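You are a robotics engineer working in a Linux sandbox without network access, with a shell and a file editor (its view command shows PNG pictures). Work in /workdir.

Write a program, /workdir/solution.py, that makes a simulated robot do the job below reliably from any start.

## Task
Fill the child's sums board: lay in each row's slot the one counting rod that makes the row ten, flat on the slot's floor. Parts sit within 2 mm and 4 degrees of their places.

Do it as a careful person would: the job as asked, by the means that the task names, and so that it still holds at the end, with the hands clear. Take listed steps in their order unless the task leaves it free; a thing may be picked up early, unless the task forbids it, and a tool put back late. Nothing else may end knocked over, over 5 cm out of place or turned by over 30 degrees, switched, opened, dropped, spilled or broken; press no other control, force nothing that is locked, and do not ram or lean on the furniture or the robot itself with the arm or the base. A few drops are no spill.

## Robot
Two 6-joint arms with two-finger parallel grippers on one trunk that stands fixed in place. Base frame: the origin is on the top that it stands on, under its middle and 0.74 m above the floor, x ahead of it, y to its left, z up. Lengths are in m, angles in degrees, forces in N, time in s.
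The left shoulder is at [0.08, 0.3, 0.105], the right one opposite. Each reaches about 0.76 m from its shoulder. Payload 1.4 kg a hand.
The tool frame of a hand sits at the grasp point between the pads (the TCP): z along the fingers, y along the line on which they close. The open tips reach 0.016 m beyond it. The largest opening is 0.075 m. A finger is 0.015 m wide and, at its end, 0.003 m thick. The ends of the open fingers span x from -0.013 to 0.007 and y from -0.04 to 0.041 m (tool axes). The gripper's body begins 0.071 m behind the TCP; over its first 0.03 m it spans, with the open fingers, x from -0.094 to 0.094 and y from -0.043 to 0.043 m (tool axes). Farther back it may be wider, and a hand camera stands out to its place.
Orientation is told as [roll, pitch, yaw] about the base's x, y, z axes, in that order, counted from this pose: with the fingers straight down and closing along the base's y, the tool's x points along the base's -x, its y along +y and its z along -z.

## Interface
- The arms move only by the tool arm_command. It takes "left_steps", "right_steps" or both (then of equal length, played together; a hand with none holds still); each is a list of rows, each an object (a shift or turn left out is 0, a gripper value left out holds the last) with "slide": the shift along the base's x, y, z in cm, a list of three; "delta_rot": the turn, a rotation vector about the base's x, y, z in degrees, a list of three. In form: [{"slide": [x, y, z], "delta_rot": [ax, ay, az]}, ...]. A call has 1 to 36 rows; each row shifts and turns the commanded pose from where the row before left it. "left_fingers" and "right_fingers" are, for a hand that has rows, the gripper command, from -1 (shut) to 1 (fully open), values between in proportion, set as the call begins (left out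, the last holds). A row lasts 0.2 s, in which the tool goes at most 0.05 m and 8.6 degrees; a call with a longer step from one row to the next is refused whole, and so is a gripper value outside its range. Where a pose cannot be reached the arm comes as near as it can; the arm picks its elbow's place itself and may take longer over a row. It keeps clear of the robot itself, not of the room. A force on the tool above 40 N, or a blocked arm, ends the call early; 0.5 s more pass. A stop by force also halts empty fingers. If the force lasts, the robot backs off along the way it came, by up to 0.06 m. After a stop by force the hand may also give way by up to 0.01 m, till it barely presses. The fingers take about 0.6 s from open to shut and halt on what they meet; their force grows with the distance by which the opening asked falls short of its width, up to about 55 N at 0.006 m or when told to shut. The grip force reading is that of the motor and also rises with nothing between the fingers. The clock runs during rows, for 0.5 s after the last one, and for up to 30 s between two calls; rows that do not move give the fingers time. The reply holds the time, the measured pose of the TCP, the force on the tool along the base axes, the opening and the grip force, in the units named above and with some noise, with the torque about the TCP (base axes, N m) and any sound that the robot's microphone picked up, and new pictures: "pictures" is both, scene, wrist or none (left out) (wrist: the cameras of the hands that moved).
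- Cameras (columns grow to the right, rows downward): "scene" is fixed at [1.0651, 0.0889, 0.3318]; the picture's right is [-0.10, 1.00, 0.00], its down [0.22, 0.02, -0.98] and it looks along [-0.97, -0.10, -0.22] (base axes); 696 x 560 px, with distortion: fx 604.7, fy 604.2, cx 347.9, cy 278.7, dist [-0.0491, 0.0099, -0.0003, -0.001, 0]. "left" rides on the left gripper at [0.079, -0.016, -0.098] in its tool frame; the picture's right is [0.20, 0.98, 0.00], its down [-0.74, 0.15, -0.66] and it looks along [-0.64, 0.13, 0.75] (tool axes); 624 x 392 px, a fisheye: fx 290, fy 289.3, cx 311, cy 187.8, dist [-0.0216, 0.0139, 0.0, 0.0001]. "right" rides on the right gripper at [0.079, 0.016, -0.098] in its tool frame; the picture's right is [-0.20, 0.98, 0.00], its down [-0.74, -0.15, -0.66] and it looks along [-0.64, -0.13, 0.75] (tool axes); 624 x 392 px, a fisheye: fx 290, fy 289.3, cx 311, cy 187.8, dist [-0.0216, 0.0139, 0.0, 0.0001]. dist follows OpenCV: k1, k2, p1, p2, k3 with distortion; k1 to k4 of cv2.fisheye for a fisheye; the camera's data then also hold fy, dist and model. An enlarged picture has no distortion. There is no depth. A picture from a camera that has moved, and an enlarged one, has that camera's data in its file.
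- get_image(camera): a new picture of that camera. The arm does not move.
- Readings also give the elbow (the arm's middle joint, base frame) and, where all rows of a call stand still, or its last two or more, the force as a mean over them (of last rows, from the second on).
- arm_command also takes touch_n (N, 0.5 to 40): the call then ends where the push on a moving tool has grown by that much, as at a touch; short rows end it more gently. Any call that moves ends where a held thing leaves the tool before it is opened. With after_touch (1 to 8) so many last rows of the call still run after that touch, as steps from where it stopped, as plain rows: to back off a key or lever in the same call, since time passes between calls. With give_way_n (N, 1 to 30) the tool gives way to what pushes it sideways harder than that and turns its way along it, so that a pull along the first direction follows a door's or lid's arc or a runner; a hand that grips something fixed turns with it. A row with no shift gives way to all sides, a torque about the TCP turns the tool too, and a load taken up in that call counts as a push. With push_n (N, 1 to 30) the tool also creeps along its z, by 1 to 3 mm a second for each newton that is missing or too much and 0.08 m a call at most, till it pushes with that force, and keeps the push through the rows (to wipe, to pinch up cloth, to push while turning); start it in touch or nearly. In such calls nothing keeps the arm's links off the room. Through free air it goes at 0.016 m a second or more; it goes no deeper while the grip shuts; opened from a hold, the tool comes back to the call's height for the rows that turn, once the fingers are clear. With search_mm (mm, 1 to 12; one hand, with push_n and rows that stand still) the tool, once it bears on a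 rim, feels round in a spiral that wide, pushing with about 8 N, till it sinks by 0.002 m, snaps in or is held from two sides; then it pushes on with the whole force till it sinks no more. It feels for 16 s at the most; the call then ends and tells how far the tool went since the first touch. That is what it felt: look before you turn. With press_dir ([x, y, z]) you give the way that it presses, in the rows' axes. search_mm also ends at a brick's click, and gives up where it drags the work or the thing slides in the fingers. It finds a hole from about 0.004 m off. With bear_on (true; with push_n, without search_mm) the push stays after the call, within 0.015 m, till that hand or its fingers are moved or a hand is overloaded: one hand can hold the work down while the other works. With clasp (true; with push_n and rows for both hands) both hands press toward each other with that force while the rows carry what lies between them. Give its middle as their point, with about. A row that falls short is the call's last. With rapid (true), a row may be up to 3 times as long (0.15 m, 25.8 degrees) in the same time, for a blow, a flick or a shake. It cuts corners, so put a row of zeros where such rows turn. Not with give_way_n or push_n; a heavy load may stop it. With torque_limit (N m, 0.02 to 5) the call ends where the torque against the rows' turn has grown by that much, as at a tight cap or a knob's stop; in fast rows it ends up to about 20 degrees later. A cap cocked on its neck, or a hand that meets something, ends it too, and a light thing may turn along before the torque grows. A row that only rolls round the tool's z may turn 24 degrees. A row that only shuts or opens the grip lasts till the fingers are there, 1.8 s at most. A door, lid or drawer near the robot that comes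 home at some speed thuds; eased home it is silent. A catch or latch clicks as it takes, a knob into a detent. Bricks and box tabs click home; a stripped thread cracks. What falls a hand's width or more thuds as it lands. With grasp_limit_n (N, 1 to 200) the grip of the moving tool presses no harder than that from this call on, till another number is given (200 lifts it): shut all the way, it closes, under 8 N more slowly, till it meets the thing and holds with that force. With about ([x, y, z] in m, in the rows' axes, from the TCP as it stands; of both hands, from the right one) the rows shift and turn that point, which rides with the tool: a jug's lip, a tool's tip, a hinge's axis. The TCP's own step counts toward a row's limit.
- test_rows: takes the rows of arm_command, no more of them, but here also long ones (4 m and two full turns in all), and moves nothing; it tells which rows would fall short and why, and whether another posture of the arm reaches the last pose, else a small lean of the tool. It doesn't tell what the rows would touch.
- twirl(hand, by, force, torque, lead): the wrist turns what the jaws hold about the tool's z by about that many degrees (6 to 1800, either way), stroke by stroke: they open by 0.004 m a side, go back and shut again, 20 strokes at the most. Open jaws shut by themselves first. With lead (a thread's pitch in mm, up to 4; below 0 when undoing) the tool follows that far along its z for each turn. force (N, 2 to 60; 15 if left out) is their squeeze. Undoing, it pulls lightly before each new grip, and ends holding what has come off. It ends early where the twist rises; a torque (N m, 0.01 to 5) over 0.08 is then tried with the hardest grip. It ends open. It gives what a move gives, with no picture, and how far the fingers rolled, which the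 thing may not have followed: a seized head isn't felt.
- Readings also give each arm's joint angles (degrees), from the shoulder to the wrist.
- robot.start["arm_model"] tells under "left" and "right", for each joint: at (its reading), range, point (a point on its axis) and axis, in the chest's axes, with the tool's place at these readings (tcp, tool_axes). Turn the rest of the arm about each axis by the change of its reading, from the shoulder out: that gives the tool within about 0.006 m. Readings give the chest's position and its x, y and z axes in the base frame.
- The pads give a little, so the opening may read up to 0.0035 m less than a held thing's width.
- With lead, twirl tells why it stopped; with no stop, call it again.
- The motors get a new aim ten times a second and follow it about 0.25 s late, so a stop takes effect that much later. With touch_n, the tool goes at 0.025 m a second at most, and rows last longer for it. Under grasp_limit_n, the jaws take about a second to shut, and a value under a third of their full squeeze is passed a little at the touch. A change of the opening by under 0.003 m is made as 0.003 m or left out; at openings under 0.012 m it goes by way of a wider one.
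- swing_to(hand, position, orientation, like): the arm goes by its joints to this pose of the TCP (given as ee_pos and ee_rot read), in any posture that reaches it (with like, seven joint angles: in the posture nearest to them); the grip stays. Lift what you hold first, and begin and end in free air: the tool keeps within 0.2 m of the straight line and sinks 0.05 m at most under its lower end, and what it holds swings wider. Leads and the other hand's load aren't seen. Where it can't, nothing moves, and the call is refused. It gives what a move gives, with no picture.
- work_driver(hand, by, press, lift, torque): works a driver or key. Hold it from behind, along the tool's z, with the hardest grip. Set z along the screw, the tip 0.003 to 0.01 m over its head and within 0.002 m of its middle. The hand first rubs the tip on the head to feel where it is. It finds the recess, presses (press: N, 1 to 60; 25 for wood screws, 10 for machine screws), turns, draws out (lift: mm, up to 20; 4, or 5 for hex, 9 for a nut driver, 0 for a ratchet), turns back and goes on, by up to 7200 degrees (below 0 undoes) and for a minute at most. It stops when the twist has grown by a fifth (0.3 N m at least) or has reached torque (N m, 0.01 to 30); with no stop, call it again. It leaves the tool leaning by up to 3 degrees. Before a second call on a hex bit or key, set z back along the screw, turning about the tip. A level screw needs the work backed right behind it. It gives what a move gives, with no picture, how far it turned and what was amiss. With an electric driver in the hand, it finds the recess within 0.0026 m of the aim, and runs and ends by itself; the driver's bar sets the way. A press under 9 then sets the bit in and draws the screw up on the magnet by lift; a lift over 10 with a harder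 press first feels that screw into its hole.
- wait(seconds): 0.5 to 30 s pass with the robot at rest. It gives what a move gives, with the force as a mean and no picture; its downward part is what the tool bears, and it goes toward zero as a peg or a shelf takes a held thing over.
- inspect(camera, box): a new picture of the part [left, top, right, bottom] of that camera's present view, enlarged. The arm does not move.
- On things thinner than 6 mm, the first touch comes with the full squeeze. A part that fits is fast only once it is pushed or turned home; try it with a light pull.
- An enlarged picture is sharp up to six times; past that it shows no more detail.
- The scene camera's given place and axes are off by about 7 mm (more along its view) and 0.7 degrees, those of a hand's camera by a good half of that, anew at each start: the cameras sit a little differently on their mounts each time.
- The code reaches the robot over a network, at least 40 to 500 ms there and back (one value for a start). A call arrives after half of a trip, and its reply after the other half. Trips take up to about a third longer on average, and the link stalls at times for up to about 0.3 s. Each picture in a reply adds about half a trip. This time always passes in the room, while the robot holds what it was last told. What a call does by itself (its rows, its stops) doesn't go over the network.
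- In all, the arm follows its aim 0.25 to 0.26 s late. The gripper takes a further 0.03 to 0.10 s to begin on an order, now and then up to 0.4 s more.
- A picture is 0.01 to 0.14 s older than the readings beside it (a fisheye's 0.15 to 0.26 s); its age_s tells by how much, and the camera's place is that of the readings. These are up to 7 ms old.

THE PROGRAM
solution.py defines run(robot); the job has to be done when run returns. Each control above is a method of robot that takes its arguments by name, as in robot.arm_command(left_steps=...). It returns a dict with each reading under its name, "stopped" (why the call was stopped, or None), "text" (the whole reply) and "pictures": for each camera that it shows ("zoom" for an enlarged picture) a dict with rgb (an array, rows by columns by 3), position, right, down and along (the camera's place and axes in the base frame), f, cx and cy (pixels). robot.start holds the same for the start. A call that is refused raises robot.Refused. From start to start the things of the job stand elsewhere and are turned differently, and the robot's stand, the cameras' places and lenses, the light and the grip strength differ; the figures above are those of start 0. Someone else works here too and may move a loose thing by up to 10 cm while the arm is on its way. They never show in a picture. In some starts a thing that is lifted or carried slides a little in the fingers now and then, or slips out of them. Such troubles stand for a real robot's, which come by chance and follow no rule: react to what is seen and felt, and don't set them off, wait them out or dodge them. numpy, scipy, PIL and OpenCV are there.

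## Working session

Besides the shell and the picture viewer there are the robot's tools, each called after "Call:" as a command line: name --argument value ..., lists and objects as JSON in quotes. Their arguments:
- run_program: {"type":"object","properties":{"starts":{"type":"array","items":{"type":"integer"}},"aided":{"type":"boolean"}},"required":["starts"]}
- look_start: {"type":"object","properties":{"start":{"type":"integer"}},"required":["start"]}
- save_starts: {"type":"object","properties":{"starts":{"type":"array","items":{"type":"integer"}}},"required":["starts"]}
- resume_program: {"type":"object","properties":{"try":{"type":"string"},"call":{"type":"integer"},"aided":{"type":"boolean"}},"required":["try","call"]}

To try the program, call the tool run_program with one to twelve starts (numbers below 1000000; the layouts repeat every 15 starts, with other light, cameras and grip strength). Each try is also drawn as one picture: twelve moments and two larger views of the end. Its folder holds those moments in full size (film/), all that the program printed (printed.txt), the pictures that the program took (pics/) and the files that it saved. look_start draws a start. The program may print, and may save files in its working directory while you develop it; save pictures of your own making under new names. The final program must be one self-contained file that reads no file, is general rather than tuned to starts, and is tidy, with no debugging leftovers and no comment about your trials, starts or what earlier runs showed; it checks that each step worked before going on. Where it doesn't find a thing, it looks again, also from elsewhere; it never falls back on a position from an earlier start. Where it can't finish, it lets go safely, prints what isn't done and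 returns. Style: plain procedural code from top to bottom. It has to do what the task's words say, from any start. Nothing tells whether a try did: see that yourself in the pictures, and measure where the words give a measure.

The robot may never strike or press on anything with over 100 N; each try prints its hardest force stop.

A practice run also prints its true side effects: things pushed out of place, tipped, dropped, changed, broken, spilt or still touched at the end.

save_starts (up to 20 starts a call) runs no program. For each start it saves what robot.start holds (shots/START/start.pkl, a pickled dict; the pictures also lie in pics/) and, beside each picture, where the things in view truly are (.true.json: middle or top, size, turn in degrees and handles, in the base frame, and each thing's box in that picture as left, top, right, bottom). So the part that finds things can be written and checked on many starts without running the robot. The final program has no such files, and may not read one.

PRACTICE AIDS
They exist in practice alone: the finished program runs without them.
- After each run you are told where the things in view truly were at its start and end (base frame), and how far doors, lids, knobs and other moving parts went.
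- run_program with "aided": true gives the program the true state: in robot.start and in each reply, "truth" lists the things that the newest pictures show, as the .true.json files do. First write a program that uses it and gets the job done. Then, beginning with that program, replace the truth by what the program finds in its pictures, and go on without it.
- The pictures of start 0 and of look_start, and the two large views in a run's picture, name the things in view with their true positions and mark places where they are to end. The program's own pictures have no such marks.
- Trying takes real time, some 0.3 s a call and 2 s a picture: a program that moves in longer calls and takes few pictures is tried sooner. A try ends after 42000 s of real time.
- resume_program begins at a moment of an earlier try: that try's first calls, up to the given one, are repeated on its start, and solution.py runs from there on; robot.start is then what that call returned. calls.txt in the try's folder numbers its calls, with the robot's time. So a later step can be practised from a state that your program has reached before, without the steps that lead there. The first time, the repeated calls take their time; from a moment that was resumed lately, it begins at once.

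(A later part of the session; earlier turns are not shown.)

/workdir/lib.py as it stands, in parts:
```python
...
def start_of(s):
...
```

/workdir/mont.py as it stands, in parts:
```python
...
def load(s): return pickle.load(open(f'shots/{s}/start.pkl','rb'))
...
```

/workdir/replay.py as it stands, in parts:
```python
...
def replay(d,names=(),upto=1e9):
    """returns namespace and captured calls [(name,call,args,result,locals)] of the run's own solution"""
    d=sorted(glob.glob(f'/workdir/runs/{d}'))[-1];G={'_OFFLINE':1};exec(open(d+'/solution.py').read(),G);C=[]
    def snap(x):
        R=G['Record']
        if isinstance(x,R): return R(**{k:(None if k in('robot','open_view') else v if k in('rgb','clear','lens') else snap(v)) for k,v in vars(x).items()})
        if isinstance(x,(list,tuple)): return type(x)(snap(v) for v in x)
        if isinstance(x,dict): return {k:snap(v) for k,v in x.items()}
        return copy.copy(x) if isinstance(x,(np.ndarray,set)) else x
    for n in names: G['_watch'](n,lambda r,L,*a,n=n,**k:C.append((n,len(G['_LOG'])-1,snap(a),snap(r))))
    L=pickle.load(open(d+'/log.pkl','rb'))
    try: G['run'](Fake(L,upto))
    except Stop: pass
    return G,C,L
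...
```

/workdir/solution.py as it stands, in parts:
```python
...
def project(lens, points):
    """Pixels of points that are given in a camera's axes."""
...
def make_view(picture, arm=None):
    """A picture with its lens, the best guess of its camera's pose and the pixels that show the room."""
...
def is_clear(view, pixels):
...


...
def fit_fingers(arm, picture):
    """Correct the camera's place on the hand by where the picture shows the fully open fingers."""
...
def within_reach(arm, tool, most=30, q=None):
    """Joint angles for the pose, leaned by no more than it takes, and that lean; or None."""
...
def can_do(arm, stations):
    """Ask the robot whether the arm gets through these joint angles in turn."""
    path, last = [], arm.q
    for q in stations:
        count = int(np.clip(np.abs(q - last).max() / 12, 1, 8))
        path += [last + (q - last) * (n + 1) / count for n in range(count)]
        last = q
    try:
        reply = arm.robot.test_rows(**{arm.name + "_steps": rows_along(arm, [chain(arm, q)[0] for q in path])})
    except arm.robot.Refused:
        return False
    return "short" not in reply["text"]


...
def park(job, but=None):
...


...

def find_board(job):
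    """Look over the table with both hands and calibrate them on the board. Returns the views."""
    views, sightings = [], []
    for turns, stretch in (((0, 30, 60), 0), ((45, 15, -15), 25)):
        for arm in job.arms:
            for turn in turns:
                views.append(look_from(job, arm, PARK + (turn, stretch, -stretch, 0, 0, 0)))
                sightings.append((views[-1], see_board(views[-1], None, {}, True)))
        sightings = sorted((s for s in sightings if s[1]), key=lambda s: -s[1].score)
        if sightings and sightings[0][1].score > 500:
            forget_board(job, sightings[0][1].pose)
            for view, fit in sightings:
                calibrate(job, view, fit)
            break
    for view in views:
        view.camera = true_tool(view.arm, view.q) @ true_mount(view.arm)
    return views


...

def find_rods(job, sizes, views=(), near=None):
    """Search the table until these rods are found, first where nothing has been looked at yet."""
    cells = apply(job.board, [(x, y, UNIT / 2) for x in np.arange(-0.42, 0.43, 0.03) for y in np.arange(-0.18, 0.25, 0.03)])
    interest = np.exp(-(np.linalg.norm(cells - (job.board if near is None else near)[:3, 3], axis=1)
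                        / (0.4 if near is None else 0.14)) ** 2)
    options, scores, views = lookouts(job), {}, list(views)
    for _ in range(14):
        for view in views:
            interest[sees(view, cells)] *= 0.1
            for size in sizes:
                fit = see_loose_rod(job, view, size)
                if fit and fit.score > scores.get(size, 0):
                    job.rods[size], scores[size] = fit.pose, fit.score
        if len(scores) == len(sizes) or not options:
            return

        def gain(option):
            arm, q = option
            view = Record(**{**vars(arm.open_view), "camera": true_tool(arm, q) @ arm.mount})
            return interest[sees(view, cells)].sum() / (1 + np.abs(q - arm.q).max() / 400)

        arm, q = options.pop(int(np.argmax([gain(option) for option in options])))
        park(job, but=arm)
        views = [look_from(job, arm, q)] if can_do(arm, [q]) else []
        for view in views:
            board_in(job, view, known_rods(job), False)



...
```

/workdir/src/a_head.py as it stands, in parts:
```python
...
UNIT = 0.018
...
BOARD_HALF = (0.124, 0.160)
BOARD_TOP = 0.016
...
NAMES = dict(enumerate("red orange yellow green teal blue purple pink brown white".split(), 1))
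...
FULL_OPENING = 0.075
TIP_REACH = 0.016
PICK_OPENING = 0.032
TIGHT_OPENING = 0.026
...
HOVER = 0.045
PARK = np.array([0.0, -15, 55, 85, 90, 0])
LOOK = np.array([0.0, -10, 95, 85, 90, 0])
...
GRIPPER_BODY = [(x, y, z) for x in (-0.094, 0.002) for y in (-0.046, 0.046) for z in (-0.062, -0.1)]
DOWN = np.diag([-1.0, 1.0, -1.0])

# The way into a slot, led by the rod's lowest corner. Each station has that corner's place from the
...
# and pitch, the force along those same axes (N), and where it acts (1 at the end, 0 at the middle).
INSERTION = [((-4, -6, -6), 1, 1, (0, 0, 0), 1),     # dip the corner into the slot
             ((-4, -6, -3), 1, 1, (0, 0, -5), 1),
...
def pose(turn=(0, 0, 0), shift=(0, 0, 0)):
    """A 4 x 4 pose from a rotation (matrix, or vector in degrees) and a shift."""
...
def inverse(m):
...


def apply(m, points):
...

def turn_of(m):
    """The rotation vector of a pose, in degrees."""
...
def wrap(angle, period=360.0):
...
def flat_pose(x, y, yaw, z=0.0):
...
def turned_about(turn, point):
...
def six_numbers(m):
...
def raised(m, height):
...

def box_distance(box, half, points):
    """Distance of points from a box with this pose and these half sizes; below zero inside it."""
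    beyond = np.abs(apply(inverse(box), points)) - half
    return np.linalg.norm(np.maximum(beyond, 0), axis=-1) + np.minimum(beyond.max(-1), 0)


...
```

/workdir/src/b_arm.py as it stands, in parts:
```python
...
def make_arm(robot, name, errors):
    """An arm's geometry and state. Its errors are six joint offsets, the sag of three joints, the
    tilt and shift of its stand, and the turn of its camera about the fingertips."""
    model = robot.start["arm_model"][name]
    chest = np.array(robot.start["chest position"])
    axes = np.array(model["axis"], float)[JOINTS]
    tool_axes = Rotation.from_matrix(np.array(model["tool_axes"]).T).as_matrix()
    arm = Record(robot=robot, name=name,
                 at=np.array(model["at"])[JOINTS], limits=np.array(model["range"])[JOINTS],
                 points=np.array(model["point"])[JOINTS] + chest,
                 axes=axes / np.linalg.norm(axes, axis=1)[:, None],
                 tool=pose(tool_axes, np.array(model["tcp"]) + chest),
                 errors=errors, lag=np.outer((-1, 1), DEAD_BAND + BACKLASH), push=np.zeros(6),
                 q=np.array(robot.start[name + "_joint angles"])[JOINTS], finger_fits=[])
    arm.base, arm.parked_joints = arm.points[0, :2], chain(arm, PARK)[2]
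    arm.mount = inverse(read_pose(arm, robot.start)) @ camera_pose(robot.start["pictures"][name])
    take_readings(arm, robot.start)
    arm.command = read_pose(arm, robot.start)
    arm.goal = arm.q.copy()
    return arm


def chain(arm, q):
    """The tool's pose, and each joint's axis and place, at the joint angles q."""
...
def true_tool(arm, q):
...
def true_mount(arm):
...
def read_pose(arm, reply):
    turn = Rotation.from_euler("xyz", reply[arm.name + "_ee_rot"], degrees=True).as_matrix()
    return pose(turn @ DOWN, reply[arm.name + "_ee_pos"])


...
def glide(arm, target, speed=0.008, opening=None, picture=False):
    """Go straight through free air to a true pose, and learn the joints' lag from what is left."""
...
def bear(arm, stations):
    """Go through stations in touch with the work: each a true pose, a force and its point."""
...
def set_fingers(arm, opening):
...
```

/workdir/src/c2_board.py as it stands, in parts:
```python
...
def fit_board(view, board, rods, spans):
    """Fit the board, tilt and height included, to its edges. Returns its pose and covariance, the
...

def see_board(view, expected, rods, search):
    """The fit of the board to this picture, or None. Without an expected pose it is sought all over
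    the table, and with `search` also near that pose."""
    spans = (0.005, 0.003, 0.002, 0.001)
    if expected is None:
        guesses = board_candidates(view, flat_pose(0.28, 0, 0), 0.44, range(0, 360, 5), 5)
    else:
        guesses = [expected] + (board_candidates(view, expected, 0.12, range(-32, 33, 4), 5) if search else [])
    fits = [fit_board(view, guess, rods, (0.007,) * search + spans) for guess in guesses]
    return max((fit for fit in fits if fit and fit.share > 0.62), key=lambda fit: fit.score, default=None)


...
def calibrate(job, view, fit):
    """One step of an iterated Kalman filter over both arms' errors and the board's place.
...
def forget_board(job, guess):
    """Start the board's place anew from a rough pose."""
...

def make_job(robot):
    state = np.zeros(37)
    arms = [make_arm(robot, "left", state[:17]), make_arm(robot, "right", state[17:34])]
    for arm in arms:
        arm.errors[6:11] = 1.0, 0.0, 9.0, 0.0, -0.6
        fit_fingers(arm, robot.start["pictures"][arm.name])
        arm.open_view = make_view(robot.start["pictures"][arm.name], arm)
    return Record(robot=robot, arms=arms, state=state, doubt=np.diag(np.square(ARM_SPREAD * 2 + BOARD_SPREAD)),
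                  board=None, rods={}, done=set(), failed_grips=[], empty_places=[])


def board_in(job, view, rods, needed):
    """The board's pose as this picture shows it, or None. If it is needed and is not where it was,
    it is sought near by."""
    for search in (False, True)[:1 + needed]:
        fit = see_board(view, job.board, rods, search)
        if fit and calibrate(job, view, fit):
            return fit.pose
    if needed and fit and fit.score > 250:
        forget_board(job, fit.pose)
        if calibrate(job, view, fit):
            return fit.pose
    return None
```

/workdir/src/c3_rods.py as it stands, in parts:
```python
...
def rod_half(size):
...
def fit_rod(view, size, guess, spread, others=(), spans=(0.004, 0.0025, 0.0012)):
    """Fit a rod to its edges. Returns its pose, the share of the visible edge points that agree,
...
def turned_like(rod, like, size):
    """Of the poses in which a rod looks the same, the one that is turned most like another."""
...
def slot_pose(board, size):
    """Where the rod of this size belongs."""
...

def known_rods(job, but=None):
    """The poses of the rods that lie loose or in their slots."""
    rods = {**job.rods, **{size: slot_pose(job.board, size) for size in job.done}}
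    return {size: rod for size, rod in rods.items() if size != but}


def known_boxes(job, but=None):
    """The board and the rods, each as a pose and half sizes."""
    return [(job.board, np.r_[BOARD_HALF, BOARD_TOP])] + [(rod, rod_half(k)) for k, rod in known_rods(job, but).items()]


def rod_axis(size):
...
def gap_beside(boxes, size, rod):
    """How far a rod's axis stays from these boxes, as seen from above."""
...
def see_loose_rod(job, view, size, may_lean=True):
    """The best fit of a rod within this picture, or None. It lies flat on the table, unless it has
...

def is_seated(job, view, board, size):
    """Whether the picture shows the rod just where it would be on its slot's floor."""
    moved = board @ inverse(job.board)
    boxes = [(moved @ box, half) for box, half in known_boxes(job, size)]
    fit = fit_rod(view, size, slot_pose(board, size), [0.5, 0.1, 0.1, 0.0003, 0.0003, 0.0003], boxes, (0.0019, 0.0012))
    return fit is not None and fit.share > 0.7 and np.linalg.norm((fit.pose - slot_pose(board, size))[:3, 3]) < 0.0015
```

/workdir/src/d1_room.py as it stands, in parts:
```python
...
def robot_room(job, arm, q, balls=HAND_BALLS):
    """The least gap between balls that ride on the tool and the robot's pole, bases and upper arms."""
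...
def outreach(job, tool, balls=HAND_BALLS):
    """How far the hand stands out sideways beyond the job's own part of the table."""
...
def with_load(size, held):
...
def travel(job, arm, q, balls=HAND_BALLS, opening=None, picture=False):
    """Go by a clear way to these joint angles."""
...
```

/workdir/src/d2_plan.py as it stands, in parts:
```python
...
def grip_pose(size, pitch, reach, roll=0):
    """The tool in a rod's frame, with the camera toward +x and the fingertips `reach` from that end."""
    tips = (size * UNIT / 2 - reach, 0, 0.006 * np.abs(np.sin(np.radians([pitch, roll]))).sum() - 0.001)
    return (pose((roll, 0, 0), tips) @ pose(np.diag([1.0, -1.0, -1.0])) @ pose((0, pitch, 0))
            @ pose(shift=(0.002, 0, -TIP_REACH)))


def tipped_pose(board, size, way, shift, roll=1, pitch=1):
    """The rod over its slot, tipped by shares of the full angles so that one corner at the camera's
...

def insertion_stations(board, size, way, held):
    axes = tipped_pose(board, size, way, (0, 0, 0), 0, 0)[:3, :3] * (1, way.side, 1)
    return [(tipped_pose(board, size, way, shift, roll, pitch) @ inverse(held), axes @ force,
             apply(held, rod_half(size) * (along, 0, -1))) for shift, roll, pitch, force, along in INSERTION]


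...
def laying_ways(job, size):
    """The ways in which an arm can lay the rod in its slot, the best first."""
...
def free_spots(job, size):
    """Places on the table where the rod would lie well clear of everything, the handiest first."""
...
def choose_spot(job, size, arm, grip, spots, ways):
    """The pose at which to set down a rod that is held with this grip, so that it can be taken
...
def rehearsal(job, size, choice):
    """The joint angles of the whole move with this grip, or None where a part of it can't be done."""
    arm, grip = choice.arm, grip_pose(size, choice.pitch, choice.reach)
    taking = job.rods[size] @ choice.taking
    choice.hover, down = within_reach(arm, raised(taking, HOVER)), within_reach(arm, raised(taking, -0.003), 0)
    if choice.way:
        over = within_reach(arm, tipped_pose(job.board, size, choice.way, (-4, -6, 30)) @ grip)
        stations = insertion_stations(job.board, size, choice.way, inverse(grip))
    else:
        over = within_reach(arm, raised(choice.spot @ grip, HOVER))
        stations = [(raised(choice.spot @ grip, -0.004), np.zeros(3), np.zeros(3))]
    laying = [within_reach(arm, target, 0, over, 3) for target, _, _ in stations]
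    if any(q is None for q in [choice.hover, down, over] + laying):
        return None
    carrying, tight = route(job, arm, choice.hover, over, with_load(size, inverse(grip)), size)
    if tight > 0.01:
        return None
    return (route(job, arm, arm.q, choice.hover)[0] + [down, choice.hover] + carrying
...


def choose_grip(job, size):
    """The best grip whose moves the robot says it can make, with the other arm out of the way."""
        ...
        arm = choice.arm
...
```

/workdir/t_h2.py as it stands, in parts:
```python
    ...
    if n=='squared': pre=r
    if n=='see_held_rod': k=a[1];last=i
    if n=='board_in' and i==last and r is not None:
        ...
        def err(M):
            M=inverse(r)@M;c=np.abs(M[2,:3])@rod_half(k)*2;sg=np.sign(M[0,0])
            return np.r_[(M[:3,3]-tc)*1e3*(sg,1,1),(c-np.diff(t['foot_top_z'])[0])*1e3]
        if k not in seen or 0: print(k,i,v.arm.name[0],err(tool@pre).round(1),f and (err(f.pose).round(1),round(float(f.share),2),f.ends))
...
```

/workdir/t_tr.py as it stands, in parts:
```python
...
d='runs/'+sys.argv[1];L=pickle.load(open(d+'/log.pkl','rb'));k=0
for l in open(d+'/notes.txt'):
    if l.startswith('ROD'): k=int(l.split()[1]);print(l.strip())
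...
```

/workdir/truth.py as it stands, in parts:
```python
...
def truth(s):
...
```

```bash
cd /workdir && python - <<'EOF'
import re
p='src/c2_board.py'; s=open(p).read()
s=s.replace('''def see_board(view, expected, rods, search):
    """The fit of the board to this picture, or None. Without an expected pose it is sought all over
    the table, and with `search` also near that pose."""''','''def see_board(job, view, expected, search, carried=()):
    """The fit of the board to this picture, or None. Without an expected pose it is sought all over
    the table, and with `search` also near that pose."""''')
s=s.replace('''    fits = [fit_board(view, guess, rods, (0.007,) * search + spans) for guess in guesses]
''','''    fits = [fit_board(view, guess, {**known_rods(job, guess), **dict(carried)}, (0.007,) * search + spans)
            for guess in guesses]
''')
s=s.replace('''def board_in(job, view, rods, needed):''','''def board_in(job, view, needed, carried=()):''')
s=s.replace("fit = see_board(view, job.board, rods, search)","fit = see_board(job, view, job.board, search, carried)")
s=s.replace("done=set(), failed_grips=[], empty_places=[])","done=set(), lost={}, failed_grips=[], empty_places=[])")
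open(p,'w').write(s)
p='src/c3_rods.py'; s=open(p).read()
s=s.replace('''def known_rods(job, but=None):
    """The poses of the rods that lie loose or in their slots."""
    rods = {**job.rods, **{size: slot_pose(job.board, size) for size in job.done}}
    return {size: rod for size, rod in rods.items() if size != but}


def known_boxes(job, but=None):
    """The board and the rods, each as a pose and half sizes."""
    return [(job.board, np.r_[BOARD_HALF, BOARD_TOP])] + [(rod, rod_half(k)) for k, rod in known_rods(job, but).items()]
''','''def known_rods(job, board):
    """The poses of the rods that lie loose or in their slots."""
    return {**job.rods, **{size: slot_pose(board, size) for size in job.done}}


def known_boxes(job, but=None, board=None):
    """The board and the rods, each as a pose and half sizes."""
    board = job.board if board is None else board
    rods = [(rod, rod_half(size)) for size, rod in known_rods(job, board).items() if size != but]
    return [(board, np.r_[BOARD_HALF, BOARD_TOP])] + rods
''')
s=s.replace('''    moved = board @ inverse(job.board)
    boxes = [(moved @ box, half) for box, half in known_boxes(job, size)]
    fit = fit_rod(view, size, slot_pose(board, size), [0.5, 0.1, 0.1, 0.0003, 0.0003, 0.0003], boxes, (0.0019, 0.0012))
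    return fit is not None and fit.share > 0.7 and np.linalg.norm((fit.pose - slot_pose(board, size))[:3, 3]) < 0.0015
''','''    place, boxes = slot_pose(board, size), known_boxes(job, size, board)
    fit = fit_rod(view, size, place, [0.5, 0.1, 0.1, 0.0003, 0.0003, 0.0003], boxes, (0.0019, 0.0012))
    return fit is not None and fit.share > 0.7 and np.linalg.norm((fit.pose - place)[:3, 3]) < 0.0015
''')
open(p,'w').write(s)
p='src/d2_plan.py'; s=open(p).read()
s=s.replace('''def insertion_stations(board, size, way, held):
    axes = tipped_pose(board, size, way, (0, 0, 0), 0, 0)[:3, :3] * (1, way.side, 1)
''','''def insertion_stations(board, size, way, held, effort=1.0):
    """For each station of INSERTION the tool's pose, the force and its point on the tool."""
    axes = tipped_pose(board, size, way, (0, 0, 0), 0, 0)[:3, :3] * (1, way.side, 1) * effort
''')
open(p,'w').write(s)
EOF
cat > src/e_find.py <<'EOF'
# ---------------------------------------------------------------- looking round

def view_from(arm, reply):
    """The hand camera's view after a move, which is fetched anew where the move brought none."""
    if arm.name not in reply["pictures"]:
        reply = arm.robot.get_image(camera=arm.name)
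    if len(arm.finger_fits) < 5 and arm.opening > FULL_OPENING - 0.001:
        fit_fingers(arm, reply["pictures"][arm.name])
    return make_view(reply["pictures"][arm.name], arm)


def look_from(job, arm, q):
    park(job, but=arm)
    return view_from(arm, travel(job, arm, q, opening=FULL_OPENING, picture=True))


def find_board(job):
    """Look over the table with both hands and calibrate them on the board. Returns the views."""
    views, sightings = [], []
    for turns, stretch, least_score in (((0, 30, 60), 0, 500), ((45, 15, -15), 25, 250)):
        for arm, turn in product(job.arms, turns):
            views.append(look_from(job, arm, LOOK + (turn, stretch, -stretch, 0, 0, 0)))
            sightings.append((views[-1], see_board(job, views[-1], None, True)))
        sightings = sorted((s for s in sightings if s[1]), key=lambda s: -s[1].score)
        if sightings and sightings[0][1].score > least_score:
            forget_board(job, sightings[0][1].pose)
            for view, fit in sightings:
                calibrate(job, view, fit)
            break
    for view in views:
        view.camera = true_tool(view.arm, view.q) @ true_mount(view.arm)
    return views


def sees(view, places):
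    """Which places a view shows near enough to tell a rod."""
    local = apply(inverse(view.camera), places)
    pixels = project(view.lens, local)
    inside = [is_clear(view, pixels + step) for step in ((-15, -15), (15, -15), (0, 15))]
    return np.all(inside, axis=0) & (np.linalg.norm(local, axis=1) < 0.38)


def lookouts(job):
    """Postures for searching the table that keep the hand within the job's own part of it."""
    found = []
    for arm, turn, (stretch, roll) in product(job.arms, range(-75, 76, 15), ((0, 0), (25, 0), (0, -80), (0, 80))):
        q = LOOK + (turn, stretch, -stretch, 0, 0, roll)
        limit = max(0, outreach(job, true_tool(arm, LOOK)) + 0.005)
        on_the_way = [outreach(job, true_tool(arm, q * (1, 1, 1, 1, 1, share))) for share in (0.5, 1)]
        if max(on_the_way) < limit and robot_room(job, arm, q) > 0.01:
            found.append((arm, q))
    return found


def find_rods(job, sizes, views=(), near=None):
    """Search the table until these rods are found, first where nothing has been looked at yet.
    A rod that has been lost `near` a pose may also lie on the board or on another rod."""
    cells = apply(job.board, list(product(np.arange(-0.42, 0.43, 0.03), np.arange(-0.18, 0.25, 0.03), [UNIT / 2])))
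    middle, spread = (job.board, 0.4) if near is None else (near, 0.14)
    interest = np.exp(-(np.linalg.norm(cells - middle[:3, 3], axis=1) / spread) ** 2)
    options, ranks = lookouts(job), dict.fromkeys(sizes, (False, 0))

    def gain(option):
        arm, q = option
        view = Record(**{**vars(arm.open_view), "camera": true_tool(arm, q) @ arm.mount})
        return interest[sees(view, cells)].sum() / (1 + np.abs(q - arm.q).max() / 400)

    for _ in range(14):
        for view, size in product(views, sizes):
            fit = see_loose_rod(job, view, size, near is not None)
            if fit:
                was_empty = any(k == size and not far_apart(place, fit.pose, 180) for k, place in job.empty_places)
                rank = (fit.share > 0.65 and not was_empty, fit.score * (0.3 if was_empty else 1))
                if rank > ranks[size]:
                    job.rods[size], ranks[size] = fit.pose, rank
        if all(sure for sure, _ in ranks.values()) or not options:
            return
        for view in views:
            interest[sees(view, cells)] *= 0.1
        arm, q = options.pop(int(np.argmax([gain(option) for option in options])))
        views = [look_from(job, arm, q)]
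        board_in(job, views[0], False)


def side_looks(job, size):
    """Arms and postures that show a slot from across the rows, the handiest first."""
    found = []
    for arm, yaw in product(job.arms, (90, 65, 115, -90, -65, -115)):
        tool = slot_pose(job.board, size) @ flat_pose(0, 0, yaw, 0.07) @ pose(FINGERS_DOWN)
        q = within_reach(arm, tool)
        if q is not None and robot_room(job, arm, q) > 0.015:
            lean = np.linalg.norm(turn_of(inverse(tool) @ true_tool(arm, q)))
            found.append((lean + abs(wrap(yaw - 90, 180)) / 3 + np.abs(q - arm.q).max() / 20, len(found), arm, q))
    return [(arm, q) for _, _, arm, q in sorted(found)]


def inspect_slots(job, sizes):
    """Look at these rods from across the rows, where a raised end shows best. Those that are not
    seen on their slots' floors count as loose again."""
    unsure = set(sizes)
    for attempt, size in product(range(3), NAMES):
        for arm, q in side_looks(job, size)[attempt:attempt + 1] if size in unsure else ():
            view = look_from(job, arm, q)
            board = board_in(job, view, True)
            for other in sorted(unsure) if board is not None else ():
                _, across, up = apply(inverse(slot_pose(board, other)), view.camera[:3, 3])
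                if 0.3 < abs(across) / up < 1.5 and is_seated(job, view, board, other):
                    unsure.remove(other)
    for size in unsure:
        job.done.remove(size)
        job.rods[size] = slot_pose(job.board, size)


EOF
cat > src/f_job.py <<'EOF'
# ---------------------------------------------------------------- taking a rod

def holds_rod(arm):
    return UNIT - 0.0045 < arm.opening < UNIT + 0.003


def squared(held):
    """A rod's pose in the tool's frame once the pads have centred and squared it."""
    pitch = np.degrees(np.arctan2(held[2, 0], held[0, 0]))
    return pose((0, -pitch, 0), (held[0, 3], 0, held[2, 3])) @ pose(FINGERS_DOWN)


def see_held_rod(view, size, held):
    """The rod's pose in the tool's frame as this picture shows it, else as it was. One picture
    tells its depth and tilt only roughly, so those change much only where it has clearly slid."""
    tool = view.camera @ inverse(true_mount(view.arm))
    firm = fit_rod(view, size, tool @ held, [0.5, 0.4, 0.5, 0.003, 0.0005, 0.001])
    guesses = [held]
    if firm is None or firm.share < 0.75:
        guesses = [turned_about((0, pitch, 0), (0, 0, 0.01)) @ held @ pose(shift=(x, 0, z))
                   for pitch, x, z in product((0, -6, 6, -12, 12), (0, -0.006, 0.006), (0, -0.004))]
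    fits = [fit_rod(view, size, tool @ guess, [0.5, 4, 0.5, 0.004, 0.0005, 0.003]) for guess in guesses]
    loose = max(filter(None, fits), key=lambda fit: fit.score, default=None)
    if loose and firm:
        slid = six_numbers(inverse(firm.pose) @ loose.pose)
        if loose.share < firm.share or (abs(slid[1]) < 3 and np.abs(slid[3:]).max() < 0.0025):
            loose = None
    return inverse(tool) @ (loose or firm).pose if loose or firm else held


def rise(arm, height=HOVER, opening=None, picture=False):
    target = raised(true_tool(arm, arm.q), height)
    q = within_reach(arm, target, q=arm.q)
    return glide(arm, target if q is None else true_tool(arm, q), 0.012, opening, picture)


def others_moved(job, view, size):
    """Bring the board and the other loose rods up to date, and tell whether any rod has moved."""
    board_in(job, view, False)
    moved = False
    for other in sorted(set(job.rods) - {size}):
        fit = see_loose_rod(job, view, other, False)
        if fit and fit.share > 0.8 and fit.ends == 2 and far_apart(fit.pose, job.rods[other], 180):
            job.rods[other], moved = fit.pose, True
    return moved


def follow_rod(job, view, size):
    """Bring the rod's pose up to date. Returns whether it lies about where it was taken to be."""
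    before, fit = job.rods[size], see_loose_rod(job, view, size)
    if fit is None:
        job.lost[size] = job.rods.pop(size)
        job.empty_places.append((size, before))
        return False
    job.rods[size] = turned_like(fit.pose, before, size)
    return not far_apart(before, job.rods[size])


def reach_down(job, size, choice):
    """Bring the open fingers down round the rod, step by step with a picture after each."""
    arm, tips = choice.arm, (0, 0, TIP_REACH)
    for back, leeway in ((0.022, 0), (0, 1), (0, 1.2), (0, 1.5)):
        q = within_reach(arm, job.rods[size] @ choice.taking @ pose(shift=(0, 0, -back)), 30 if back else 6, arm.q, 3)
        reply = None if q is None else glide(arm, true_tool(arm, q), 0.008 if back else 0.005, picture=True)
        if reply is None or reply["stopped"] or not follow_rod(job, view_from(arm, reply), size):
            return False
        miss = np.abs(apply(inverse(job.rods[size]) @ true_tool(arm, arm.q), tips) - apply(choice.taking, tips))
        if np.all(miss < leeway * np.array([0.004, 0.004, 0.0018])):
            return True
        if not back and miss.max() > 0.007:
            return False
    return False


def take_rod(job, size):
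    """Pick a rod up. Returns the grip that was chosen, with the rod's pose in the hand; or None."""
    choice = choose_grip(job, size)
    if choice is None:
        return None
    arm = choice.arm
    reply = travel(job, arm, choice.hover, opening=choice.opening, picture=True)
    if not reply["stopped"]:
        view = view_from(arm, reply)
        moved = others_moved(job, view, size)
        if (not follow_rod(job, view, size) or moved) and size in job.rods:
            return None
    if not reply["stopped"] and size in job.rods and reach_down(job, size, choice):
        held = inverse(true_tool(arm, arm.q)) @ job.rods[size] @ pose((0, 0, choice.turn))
        set_fingers(arm, 0)
        if holds_rod(arm):
            choice.source = job.rods.pop(size) @ pose((0, 0, choice.turn))
            choice.held = see_held_rod(view_from(arm, rise(arm, picture=True)), size, squared(held))
            return choice
    job.failed_grips.append((size, arm.name, choice.turn, choice.pitch))
    set_fingers(arm, choice.opening)
    rise(arm)
    return None


# ---------------------------------------------------------------- laying it down

def carry(job, size, choice, place):
    """Take the held rod through the air to a pose. Returns the reply, or None where that failed."""
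    arm = choice.arm
    q = within_reach(arm, place @ inverse(choice.held))
    if q is None or not holds_rod(arm):
        return None
    reply = travel(job, arm, q, with_load(size, choice.held), picture=True)
    return None if reply["stopped"] else reply


def line_up(job, size, choice):
    """Bring the rod's low corner just over its slot, checking rod and board in each picture.
    Returns the board's pose as seen from there, or None."""
    arm, way, planned = choice.arm, choice.way, job.board
    reply = carry(job, size, choice, tipped_pose(planned, size, way, (*AIM[:2], 30)))
    for attempt in range(6):
        if reply is None or reply["stopped"] or not holds_rod(arm):
            return None
        view = view_from(arm, reply)
        choice.held = see_held_rod(view, size, choice.held)
        board = board_in(job, view, True, {size: true_tool(arm, arm.q) @ choice.held})
        if board is None or far_apart(planned, job.board):
            return None
        aim = tipped_pose(board, size, way, AIM)
        miss = six_numbers(inverse(aim) @ true_tool(arm, arm.q) @ choice.held)
        if np.all(np.abs(miss) < AIM_TOLERANCE * max(1, attempt / 3)):
            return board
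        if within_reach(arm, aim @ inverse(choice.held), 0, arm.q, 2) is None:
            return None
        reply = glide(arm, aim @ inverse(choice.held), 0.005, picture=True)
    return None


def put_in(job, size, choice, board, effort):
    """Work the rod into its slot, and tell whether both its ends have gone down into it."""
    arm = choice.arm
    stations = insertion_stations(board, size, choice.way, choice.held, effort)
    if any(within_reach(arm, target, 0, arm.q, 2) is None for target, _, _ in stations):
        return False
    reply = bear(arm, stations)
    if reply["stopped"] or not holds_rod(arm):
        return False
    rod = inverse(slot_pose(board, size)) @ true_tool(arm, arm.q) @ choice.held
    if apply(rod, np.outer((-1, 1), (size * UNIT / 2, 0, 0)))[:, 2].max() < 0.003:
        return True
    view = view_from(arm, reply)
    board = board_in(job, view, False, {size: slot_pose(board, size)})
    return board is not None and is_seated(job, view, board, size)


def let_go(arm):
    """Open the fingers no wider than the gaps between rods allow, and draw the hand up."""
    set_fingers(arm, TIGHT_OPENING)
    rise(arm, 0.03)
    return view_from(arm, rise(arm, 0.03, PICK_OPENING, picture=True))


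def lay_rod(job, size, choice):
    """Lay the held rod in its slot and check it there. Returns whether it has left the hand so."""
    arm = choice.arm
    for effort in (1.0, 1.0, 1.3, 1.6):
        board = line_up(job, size, choice)
        if board is not None and put_in(job, size, choice, board, effort):
            view = let_go(arm)
            job.done.add(size)
            board = board_in(job, view, True)
            if board is None or not is_seated(job, view, board, size):
                inspect_slots(job, [size])
            return True
        if holds_rod(arm):
            rise(arm, 0.03)
    return False


def set_down(job, size, choice):
    """Put the held rod on a free spot of the table, else back where it lay, to take it anew.
    Where it has slipped out of the fingers, note where to look for it."""
    arm = choice.arm
    if holds_rod(arm):
        spots, ways = free_spots(job, size), laying_ways(job, size)
        for spot in (choose_spot(job, size, arm, inverse(choice.held), spots, ways), choice.source):
            reply = None if spot is None else carry(job, size, choice, raised(spot, HOVER))
            if reply and holds_rod(arm):
                choice.held = see_held_rod(view_from(arm, reply), size, choice.held)
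                q = within_reach(arm, raised(spot, -0.002) @ inverse(choice.held), q=arm.q, margin=2)
                if q is not None:
                    glide(arm, true_tool(arm, q), 0.006)
                    break
    if holds_rod(arm):
        height = apply(true_tool(arm, arm.q) @ choice.held, rod_axis(size))[:, 2].min() - UNIT / 2
        if height > 0.004:
            rise(arm, -height)
    job.rods[size] = true_tool(arm, arm.q) @ choice.held
    follow_rod(job, let_go(arm), size)


# ---------------------------------------------------------------- the job

def next_rod(job, tries):
    """The size of the rod to work on next, or None: first what lies on the board or may lie there,
    then from the longest to the shortest, with stubborn ones put off."""
    def rank(size):
        out_of_the_way = size in job.rods and gap_beside(known_boxes(job)[:1], size, job.rods[size]) > UNIT / 2
        return tries[size] // 4, out_of_the_way, -size

    return min((size for size in NAMES if size not in job.done and tries[size] < MOST_TRIES), key=rank, default=None)


def work_on(job, size):
    """One try at getting a rod into its slot."""
    if size not in job.rods:
        find_rods(job, [size], near=job.lost.get(size, job.board))
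    choice = take_rod(job, size) if size in job.rods else None
    if choice is None or (choice.way and lay_rod(job, size, choice)):
        return
    stuck = choice.way and holds_rod(choice.arm)
    set_down(job, size, choice)
    if stuck:
        job.failed_grips.append((size, choice.arm.name, choice.turn, choice.pitch))
        find_board(job)


def run(robot):
    job = make_job(robot)
    views = find_board(job)
    if job.board is not None:
        find_rods(job, list(NAMES), views)
        tries = dict.fromkeys(NAMES, 0)
        while size := next_rod(job, tries):
            tries[size] += 1
            work_on(job, size)
            if next_rod(job, tries) is None:
                inspect_slots(job, job.done)
    park(job)
    missing = [f"the {name} rod in row {10 - size}" for size, name in NAMES.items() if size not in job.done]
    if job.board is None:
        print("Not done: the sums board was not found.")
    elif missing:
        print("Not done:", ", ".join(missing) + ".")
    else:
        print("All ten rods were seen lying in their slots.")
EOF
python - <<'EOF'
p='/workdir/src/a_head.py'; s=open(p).read()
s=s.replace('''DOWN = np.diag([-1.0, 1.0, -1.0])
''','''READ_AS_ZERO = np.diag([-1.0, 1.0, -1.0])
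FINGERS_DOWN = np.diag([1.0, -1.0, -1.0])
MOST_TRIES = 10
''')
s=s.replace('''INSERTION = [''','''AIM = (-4, -6, 5)
AIM_TOLERANCE = np.array([3, 2, 0.8, 0.002, 0.002, 0.004])
INSERTION = [''')
s=s.replace('''def box_distance(''','''def far_apart(a, b, angle=10):
    """Whether two poses differ by more than small errors of sight explain."""
    return np.linalg.norm((a - b)[:3, 3]) > 0.012 or np.linalg.norm(turn_of(inverse(a) @ b)) > angle


def box_distance(''')
open(p,'w').write(s)
p='/workdir/src/b_arm.py'; s=open(p).read()
s=s.replace("turn @ DOWN","turn @ READ_AS_ZERO")
open(p,'w').write(s)
p='/workdir/src/d2_plan.py'; s=open(p).read()
s=s.replace("pose(np.diag([1.0, -1.0, -1.0]))","pose(FINGERS_DOWN)").replace("(-4, -6, 30)","(*AIM[:2], 30)")
open(p,'w').write(s)
EOF
cat > x_debug.py <<'EOF'


# ---- development logging
import pickle as _pk, traceback as _tb, sys as _sys, time as _tm
_LOG, _TXT = [], []
def _note(*a):
    _TXT.append(' '.join(str(np.round(x, 1).tolist()) if isinstance(x, (np.ndarray, float)) else str(x) for x in a))
def _mm(m): return six_numbers(m) * [1, 1, 1, 1e3, 1e3, 1e3]
def _pack(r):
    r = dict(r); r['pictures'] = {k: dict(p, rgb=cv2.imencode('.png', p['rgb'])[1]) for k, p in r.get('pictures', {}).items()}
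    return r
def _n(): return '#%d' % (len(_LOG) - 1)
class _Spy:
    def __init__(s, robot): s._r = robot; s.start = robot.start; s.Refused = robot.Refused; _LOG.append(('start', {}, _pack(robot.start)))
    def __getattr__(s, n):
        def f(**k):
            try: r = getattr(s._r, n)(**k)
            except s.Refused as e:
                _note('  !! REFUSED', n, str(e)[:200]); _LOG.append((n, k, None)); raise
            _LOG.append((n, k, _pack(r)))
            if r.get('stopped') or 'short' in r['text']: _note('  ?? ' if n == 'test_rows' else '  !!', _n(), n, r.get('stopped'), [l[-130:] for l in r['text'].split('\n') if 'short' in l][:1])
            if r.get('sound') or r.get('sounds'): _note('  !! sound', _n(), r.get('sound') or r.get('sounds'))
            return r
        return f
def _watch(name, show):
    f = globals()[name]
    def g(*a, **k):
        r = f(*a, **k)
        fr = _sys._getframe(1)
        while fr.f_code.co_name == 'g': fr = fr.f_back
        try: show(r, dict(fr.f_locals, _fn=fr.f_code.co_name), *a, **k)
        except Exception as e: _note('watch', name, repr(e))
        return r
    globals()[name] = g
_J, _F = [], [None]
_watch('make_job', lambda r, L, *a: _J.append(r))
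_watch('fit_rod', lambda r, L, *a, **k: _F.__setitem__(0, r))
_watch('find_board', lambda r, L, job: _note('board', _n(), len(r), None if job.board is None else job.state[34:] * [1e3, 1e3, 1]))
_watch('find_rods', lambda r, L, job, sizes, *a, **k: _note('find', _n(), sizes, 'missing', [s for s in sizes if s not in job.rods], 'fingers', [len(a.finger_fits) for a in job.arms]))
_watch('choose_grip', lambda c, L, job, size: _note('ROD', size, _n(), 't', round(_LOG[-1][2].get('t', 0)) if _LOG[-1][2] else '', c and (c.arm.name, round(float(c.cost), 1), 'turn', c.turn, 'pitch', c.pitch, 'roll', c.roll, 'reach', round(c.reach * 1e3), 'open', round(float(c.opening) * 1e3), c.way and (c.way.turn, c.way.side))))
_watch('take_rod', lambda c, L, job, size: _note(' took' if c else ' !! NOT TAKEN', size, _n(), c and (round(c.arm.opening * 1e3, 1), _mm(grip_pose(size, c.pitch, c.reach) @ c.held).round(1).tolist())))
_watch('see_held_rod', lambda r, L, view, size, held: (r is held or np.abs(_mm(inverse(held) @ r)).max() > 1.2) and _note('  held', _n(), 'UNSEEN' if r is held else _mm(inverse(held) @ r)))
_watch('board_in', lambda r, L, job, view, needed, *a: needed and r is None and _note('  !! NO BOARD', _n(), L['_fn']))
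_watch('follow_rod', lambda r, L, job, view, size: r or _note('  !! follow', _n(), size, 'moved' if size in job.rods else 'UNSEEN', L['_fn']))
_watch('others_moved', lambda r, L, *a: r and _note('  !! others moved', _n()))
_watch('reach_down', lambda r, L, *a: r or _note('  !! reach_down failed', _n()))
_watch('is_seated', lambda r, L, job, view, board, size: (not r or L['_fn'] != 'inspect_slots') and _note('  seated' if r else '  !! NOT SEATED', size, _n(), L['_fn'], _F[0] and (round(float(_F[0].share), 2), _F[0].ends, _mm(inverse(slot_pose(board, size)) @ _F[0].pose).round(1).tolist())))
_watch('inspect_slots', lambda r, L, job, sizes: _note('inspected', _n(), 'not done', sorted(set(NAMES) - job.done)))
_watch('line_up', lambda r, L, *a: r is None and _note('  !! line_up failed', _n()))
_watch('put_in', lambda r, L, *a: r or _note('  !! put_in failed', _n()))
_watch('set_down', lambda r, L, job, size, c: _note('  !! set_down', size, _n(), size in job.rods))
def _true(rep, size, c):
    T = {t['name'].split()[0]: t for t in rep.get('truth', [])}
    if NAMES[size] not in T or 'sums' not in T or not rep['pictures']: return ()
    t, b = T[NAMES[size]], T['sums']
    p = apply(inverse(slot_pose(flat_pose(*b['centre'][:2], b['yaw']), size) @ pose((0, 0, c.way.turn))), t['centre']) * (1e3, c.way.side * 1e3, 1e3)
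    return 'TRUE', p.round().astype(int), round(t['foot_top_z'][0] * 1e3 - 16), round(t['foot_top_z'][1] * 1e3 - 34), t['tilt']
def _corner(L):
    c, size, arm = L['choice'], L['size'], L['choice'].arm
    m = inverse(tipped_pose(L['board'], size, c.way, (0, 0, 0), 0, 0)) @ true_tool(arm, arm.q) @ c.held
    side = c.way.side; k = rod_half(size) * (1, side, -1); f = k * (-1, 1, 1); t = turn_of(m)
    rep = _LOG[-1][2]
    return 'near', (apply(m, k) - k) * (1e3, side * 1e3, 1e3), 'far', ((apply(m, f) - f) * (1e3, side * 1e3, 1e3))[1:], 'rp', np.array([-side * t[0], t[1]]), *_true(rep, size, c)
_watch('glide', lambda r, L, arm, *a, **k: L['_fn'] == 'line_up' and _note('  glide', _n(), *_corner(L)))
_watch('bear', lambda r, L, *a, **k: _note('  bear', _n(), *_corner(L)))
_run = run
def run(robot):
    try: _run(_Spy(robot))
    except Exception: _note(_tb.format_exc()); print('CRASH', _tb.format_exc()[-600:])
    _note('END', _n(), 't', _LOG[-1][2] and _LOG[-1][2].get('t'), 'cpu', _tm.process_time())
    if '_OFFLINE' not in globals():
        _pk.dump(_LOG, open('log.pkl', 'wb')); open('notes.txt', 'w').write('\n'.join(_TXT) + '\n')
        print(sum('!!' in l for l in _TXT), 'events')
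EOF
./build.sh && python - <<'EOF'
from lib import *
import pickle
L=pickle.load(open('runs/009_start0/log.pkl','rb'))
print([k for k in L[5][2]])
job=make_job(start_of(0))
for nm,q in (('park',PARK),('look',LOOK)):
    for a in job.arms:
        t,_,j=chain(a,q);print(nm,a.name,t[:3,3],t[:3,2],j[2],j[3])
print(job.arms[0].limits)
for s in range(15):
    T=truth(s);print(s,round(T[0][2]),[round(wrap(T[k][2]-T[0][2])) for k in range(1,11)])
EOF
python -m pyflakes solution.py 2>&1 | head; df -h /workdir | tail -1; rm -f cap_008*.pkl
```

```text
['stopped', 'text', 't', 'left_ee_pos', 'left_ee_rot', 'left_force', 'left_ft_torque', 'left_opening', 'left_grasp_force', 'left_joint angles', 'left_elbow', 'right_ee_pos', 'right_ee_rot', 'right_force', 'right_ft_torque', 'right_opening', 'right_grasp_force', 'right_joint angles', 'right_elbow', "left joints allow a turn about the tool's z of", 'chest position', 'chest axes', 'truth', 'pictures']
park left [0.29 0.3  0.41] [ 0.82  0.   -0.57] [0.01 0.3  0.36] [0.12 0.3  0.59]
park right [ 0.29 -0.3   0.41] [ 0.82 -0.   -0.57] [ 0.01 -0.3   0.36] [ 0.12 -0.3   0.59]
look left [0.27 0.3  0.2 ] [ 0.17  0.   -0.98] [0.03 0.3  0.37] [0.27 0.3  0.45]
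look right [ 0.27 -0.3   0.2 ] [ 0.17 -0.   -0.98] [ 0.03 -0.3   0.37] [ 0.27 -0.3   0.45]
[[-148.  173.]
 [ -88.  118.]
 [   2.  175.]
 [ -88.   88.]
 [   2.  178.]
 [-118.  118.]]
0 88 [14, -2, -30, 27, 14, -3, -4, 9, 10, 9]
1 58 [-18, -23, -25, -6, -42, -13, 4, 2, 4, -14]
2 53 [-11, -3, 11, 9, -35, 5, -5, 30, -3, -1]
3 56 [21, 4, -24, -3, -43, -10, -12, 16, -10, -26]
4 75 [6, -6, -12, -6, 5, -6, -4, 2, -9, -12]
5 89 [-39, -32, 1, 7, -28, -8, -5, 0, 2, -6]
6 90 [-11, 12, 21, -38, -8, -8, -6, -13, -11, -5]
7 86 [-13, -23, -15, -26, 2, 16, 11, -12, -2, -11]
8 50 [-14, -9, -35, 9, 16, 2, -3, 18, -2, 0]
9 78 [-21, -22, -36, 27, -28, -6, 12, 7, -2, -2]
10 90 [12, -3, 17, 8, -5, -2, -2, 20, -13, -1]
11 89 [19, -26, -39, -24, 5, -1, 10, 2, -12, -2]
12 83 [-24, -13, -35, 6, 37, 12, -2, 1, -12, -9]
13 89 [-11, -32, -8, -31, 17, -7, -13, -13, -1, 1]
14 82 [14, 20, -20, 13, -33, 11, -4, 1, -9, 12]
python3.13: No module named pyflakes
/dev/vda        252G  3.1G   79G   4% /
```

```bash
cd /workdir && python - <<'EOF'
import pickle,re,collections,glob
c=collections.Counter()
for f in ['runs/009_start0/log.pkl','runs/008_start1/log.pkl','runs/008_start0/log.pkl','runs/007_start0/log.pkl']:
    L=pickle.load(open(f,'rb'))
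    for n,k,r in L:
        if r is None: continue
        for l in r['text'].split('\n'):
            if n!='test_rows': c[re.sub(r'-?[\d.]+','N',l)[:150]]+=1
for l,n in c.most_common(): print(n,l)
EOF
```

```text
Traceback (most recent call last):
  File "<stdin>", line 4, in <module>
FileNotFoundError: [Errno 2] No such file or directory: 'runs/007_start0/log.pkl'
```

```bash
cd /workdir && python - <<'EOF'
import pickle,re,collections,glob
c=collections.Counter()
for f in ['runs/009_start0/log.pkl','runs/008_start1/log.pkl','runs/008_start0/log.pkl']:
    L=pickle.load(open(f,'rb'))
    for n,k,r in L:
        if r is None: continue
        for l in r['text'].split('\n'):
            if n!='test_rows' and not l.startswith(('left_','right_')): c[re.sub(r'-?[\d.]+','N',l)[:250]]+=1
for l,n in c.most_common(): print(n,l)
EOF
grep -rhi "short" runs/*/printed.txt runs/*/notes.txt runs/*/calls.txt | grep -v test_rows | cut -c1-260 | sort | uniq | head -8
```

```text
523 t: N
523 chest position: [N, N, N]
523 chest axes: [[N, N, N], [N, N, N], [N, N, N]]
321 left joints allow a turn about the tool's z of: [N, N]
199 right joints allow a turn about the tool's z of: [N, N]
TEST left hand would fall short: row 18 (row 18: the arm would meet the robot's body; short by 0.004 m and 0.0 degrees; no clear posture reaches the last pose from here; it does with the tool turned by [10.0, 11.0, 0.0] degrees about the base axes)
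TEST left hand would fall short: row 20 (row 20: the arm would meet the robot's body; short by 0.026 m and 0.0 degrees; no clear posture reaches the last pose from here; it does with the tool turned by [-11.0, -10.0, 0.0] degrees about the base axes)
TEST left hand would fall short: row 28 (row 28: the arm would meet the robot's body; short by 0.032 m and 0.0 degrees; no clear posture reaches the last pose from here; it does with the tool turned by [10.0, 11.0, -2.0] degrees about the base axes)
TEST left hand would fall short: row 7 (row 7: the arm would meet the robot's body; short by 0.006 m and 0.0 degrees; no clear posture reaches the last pose from here; it does with the tool turned by [0.0, 15.0, 0.0] degrees about the base axes)
TEST right hand would fall short: row 8, 9, 10, 11, 12 (row 8: the arm would meet the robot's body; short by 0.017 m and 6.0 degrees; no clear posture reaches the last pose from here; it does with the tool turned by [6.0, 29.0, 0.0] degrees about the base axes
TEST {'stopped': None, 'text': 'left hand would fall short: row 4, 5, 6, 7, 8 (row 4: joint 4 at its end (1 is at the shoulder); short by 0.001 m and 5.0 degrees; no clear posture reaches the last pose from here; it does with the tool turned by [0.0, -30.0, 0.
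right ('rod', 7) [-0.45  6.12 -8.7   0.36  0.52 11.95] fell short 
```

```bash
cd /workdir && python - <<'EOF'
import pickle,re,collections,glob
for f in glob.glob('runs/005_*/log.pkl')+glob.glob('runs/004_*/log.pkl'):
    L=pickle.load(open(f,'rb'))
    for e in L:
        r=e[-1] if isinstance(e,tuple) else e
        if isinstance(r,dict) and 'short' in r.get('text',''):
            print(f,r['stopped'],[l for l in r['text'].split('\n') if 'short' in l])
EOF
```

```text
runs/005_start14/log.pkl fell short ["right hand out of reach, approached as far as the arm can: row 15 (row 15: the arm would meet the robot's body; short by 0.005 m and 2.0 degrees)"]
```

Call:
run_program --starts '[2,14]' --aided true

```text
start 2: the program ran to its end; ended at 530 s after 170 calls; force stops 0; side effects: none; picture: runs/012_start2/film.png
truly, at the start (base frame, m): sums board middle [0.329, 0.238, 0.008], turned 53.0 degrees; red counting rod middle [0.196, 0.098, 0.009], turned 42.0 degrees; orange counting rod middle [0.47, 0.353, 0.009], turned 50.0 degrees; yellow counting rod middle [0.25, 0.477, 0.009], turned 64.0 degrees; green counting rod middle [0.307, -0.048, 0.009], turned 62.0 degrees; teal counting rod middle [0.056, 0.11, 0.009], turned 18.0 degrees; blue counting rod middle [0.461, 0.415, 0.009], turned 58.0 degrees; purple counting rod middle [0.112, 0.058, 0.009], turned 48.0 degrees; pink counting rod middle [0.556, 0.359, 0.009], turned 83.0 degrees; brown counting rod middle [0.407, 0.485, 0.009], turned 50.0 degrees; white counting rod middle [0.227, -0.019, 0.009], turned 52.0 degrees; clamp leaflet middle [0.242, 0.505, -0.247], turned 55.0 degrees
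truly, at the end (base frame, m): sums board middle [0.321, 0.24, 0.008], turned 53.0 degrees; red counting rod middle [0.257, 0.381, 0.018], turned 52.0 degrees; orange counting rod middle [0.276, 0.356, 0.018], turned 52.0 degrees; yellow counting rod middle [0.294, 0.331, 0.018], turned 52.0 degrees; green counting rod middle [0.313, 0.305, 0.018], turned 53.0 degrees; teal counting rod middle [0.332, 0.28, 0.018], turned 53.0 degrees; blue counting rod middle [0.35, 0.255, 0.018], turned 53.0 degrees; purple counting rod middle [0.37, 0.23, 0.018], turned 53.0 degrees; pink counting rod middle [0.388, 0.205, 0.018], turned 53.0 degrees; brown counting rod middle [0.407, 0.179, 0.018], turned 53.0 degrees; white counting rod middle [0.426, 0.155, 0.018], turned 53.0 degrees
All ten rods were seen lying in their slots.
2 events

start 14: the program ran to its end; ended at 866 s after 287 calls; force stops 0; side effects: none; picture: runs/012_start14/film.png
truly, at the start (base frame, m): sums board middle [0.247, -0.073, 0.008], turned 82.0 degrees; red counting rod middle [0.259, -0.233, 0.009], turned 96.0 degrees; orange counting rod middle [0.357, 0.145, 0.009], turned 102.0 degrees; yellow counting rod middle [0.175, 0.164, 0.009], turned 62.0 degrees; green counting rod middle [0.324, -0.313, 0.009], turned 95.0 degrees; teal counting rod middle [-0.005, -0.124, 0.009], turned 49.0 degrees; blue counting rod middle [0.295, 0.16, 0.009], turned 93.0 degrees; purple counting rod middle [0.129, -0.328, 0.009], turned 78.0 degrees; pink counting rod middle [0.434, 0.16, 0.009], turned 83.0 degrees; brown counting rod middle [0.233, 0.165, 0.009], turned 73.0 degrees; white counting rod middle [0.227, -0.378, 0.009], turned 94.0 degrees
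truly, at the end (base frame, m): sums board middle [0.245, -0.085, 0.008], turned 83.0 degrees; red counting rod middle [0.12, 0.007, 0.018], turned 83.0 degrees; orange counting rod middle [0.149, -0.006, 0.018], turned 83.0 degrees; yellow counting rod middle [0.178, -0.019, 0.018], turned 83.0 degrees; green counting rod middle [0.206, -0.032, 0.018], turned 82.0 degrees; teal counting rod middle [0.236, -0.043, 0.018], turned 83.0 degrees; blue counting rod middle [0.264, -0.056, 0.018], turned 83.0 degrees; purple counting rod middle [0.293, -0.07, 0.018], turned -97.0 degrees; pink counting rod middle [0.321, -0.082, 0.018], turned 83.0 degrees; brown counting rod middle [0.35, -0.094, 0.018], turned 83.0 degrees; white counting rod middle [0.378, -0.108, 0.018], turned -97.0 degrees
All ten rods were seen lying in their slots.
25 events
```

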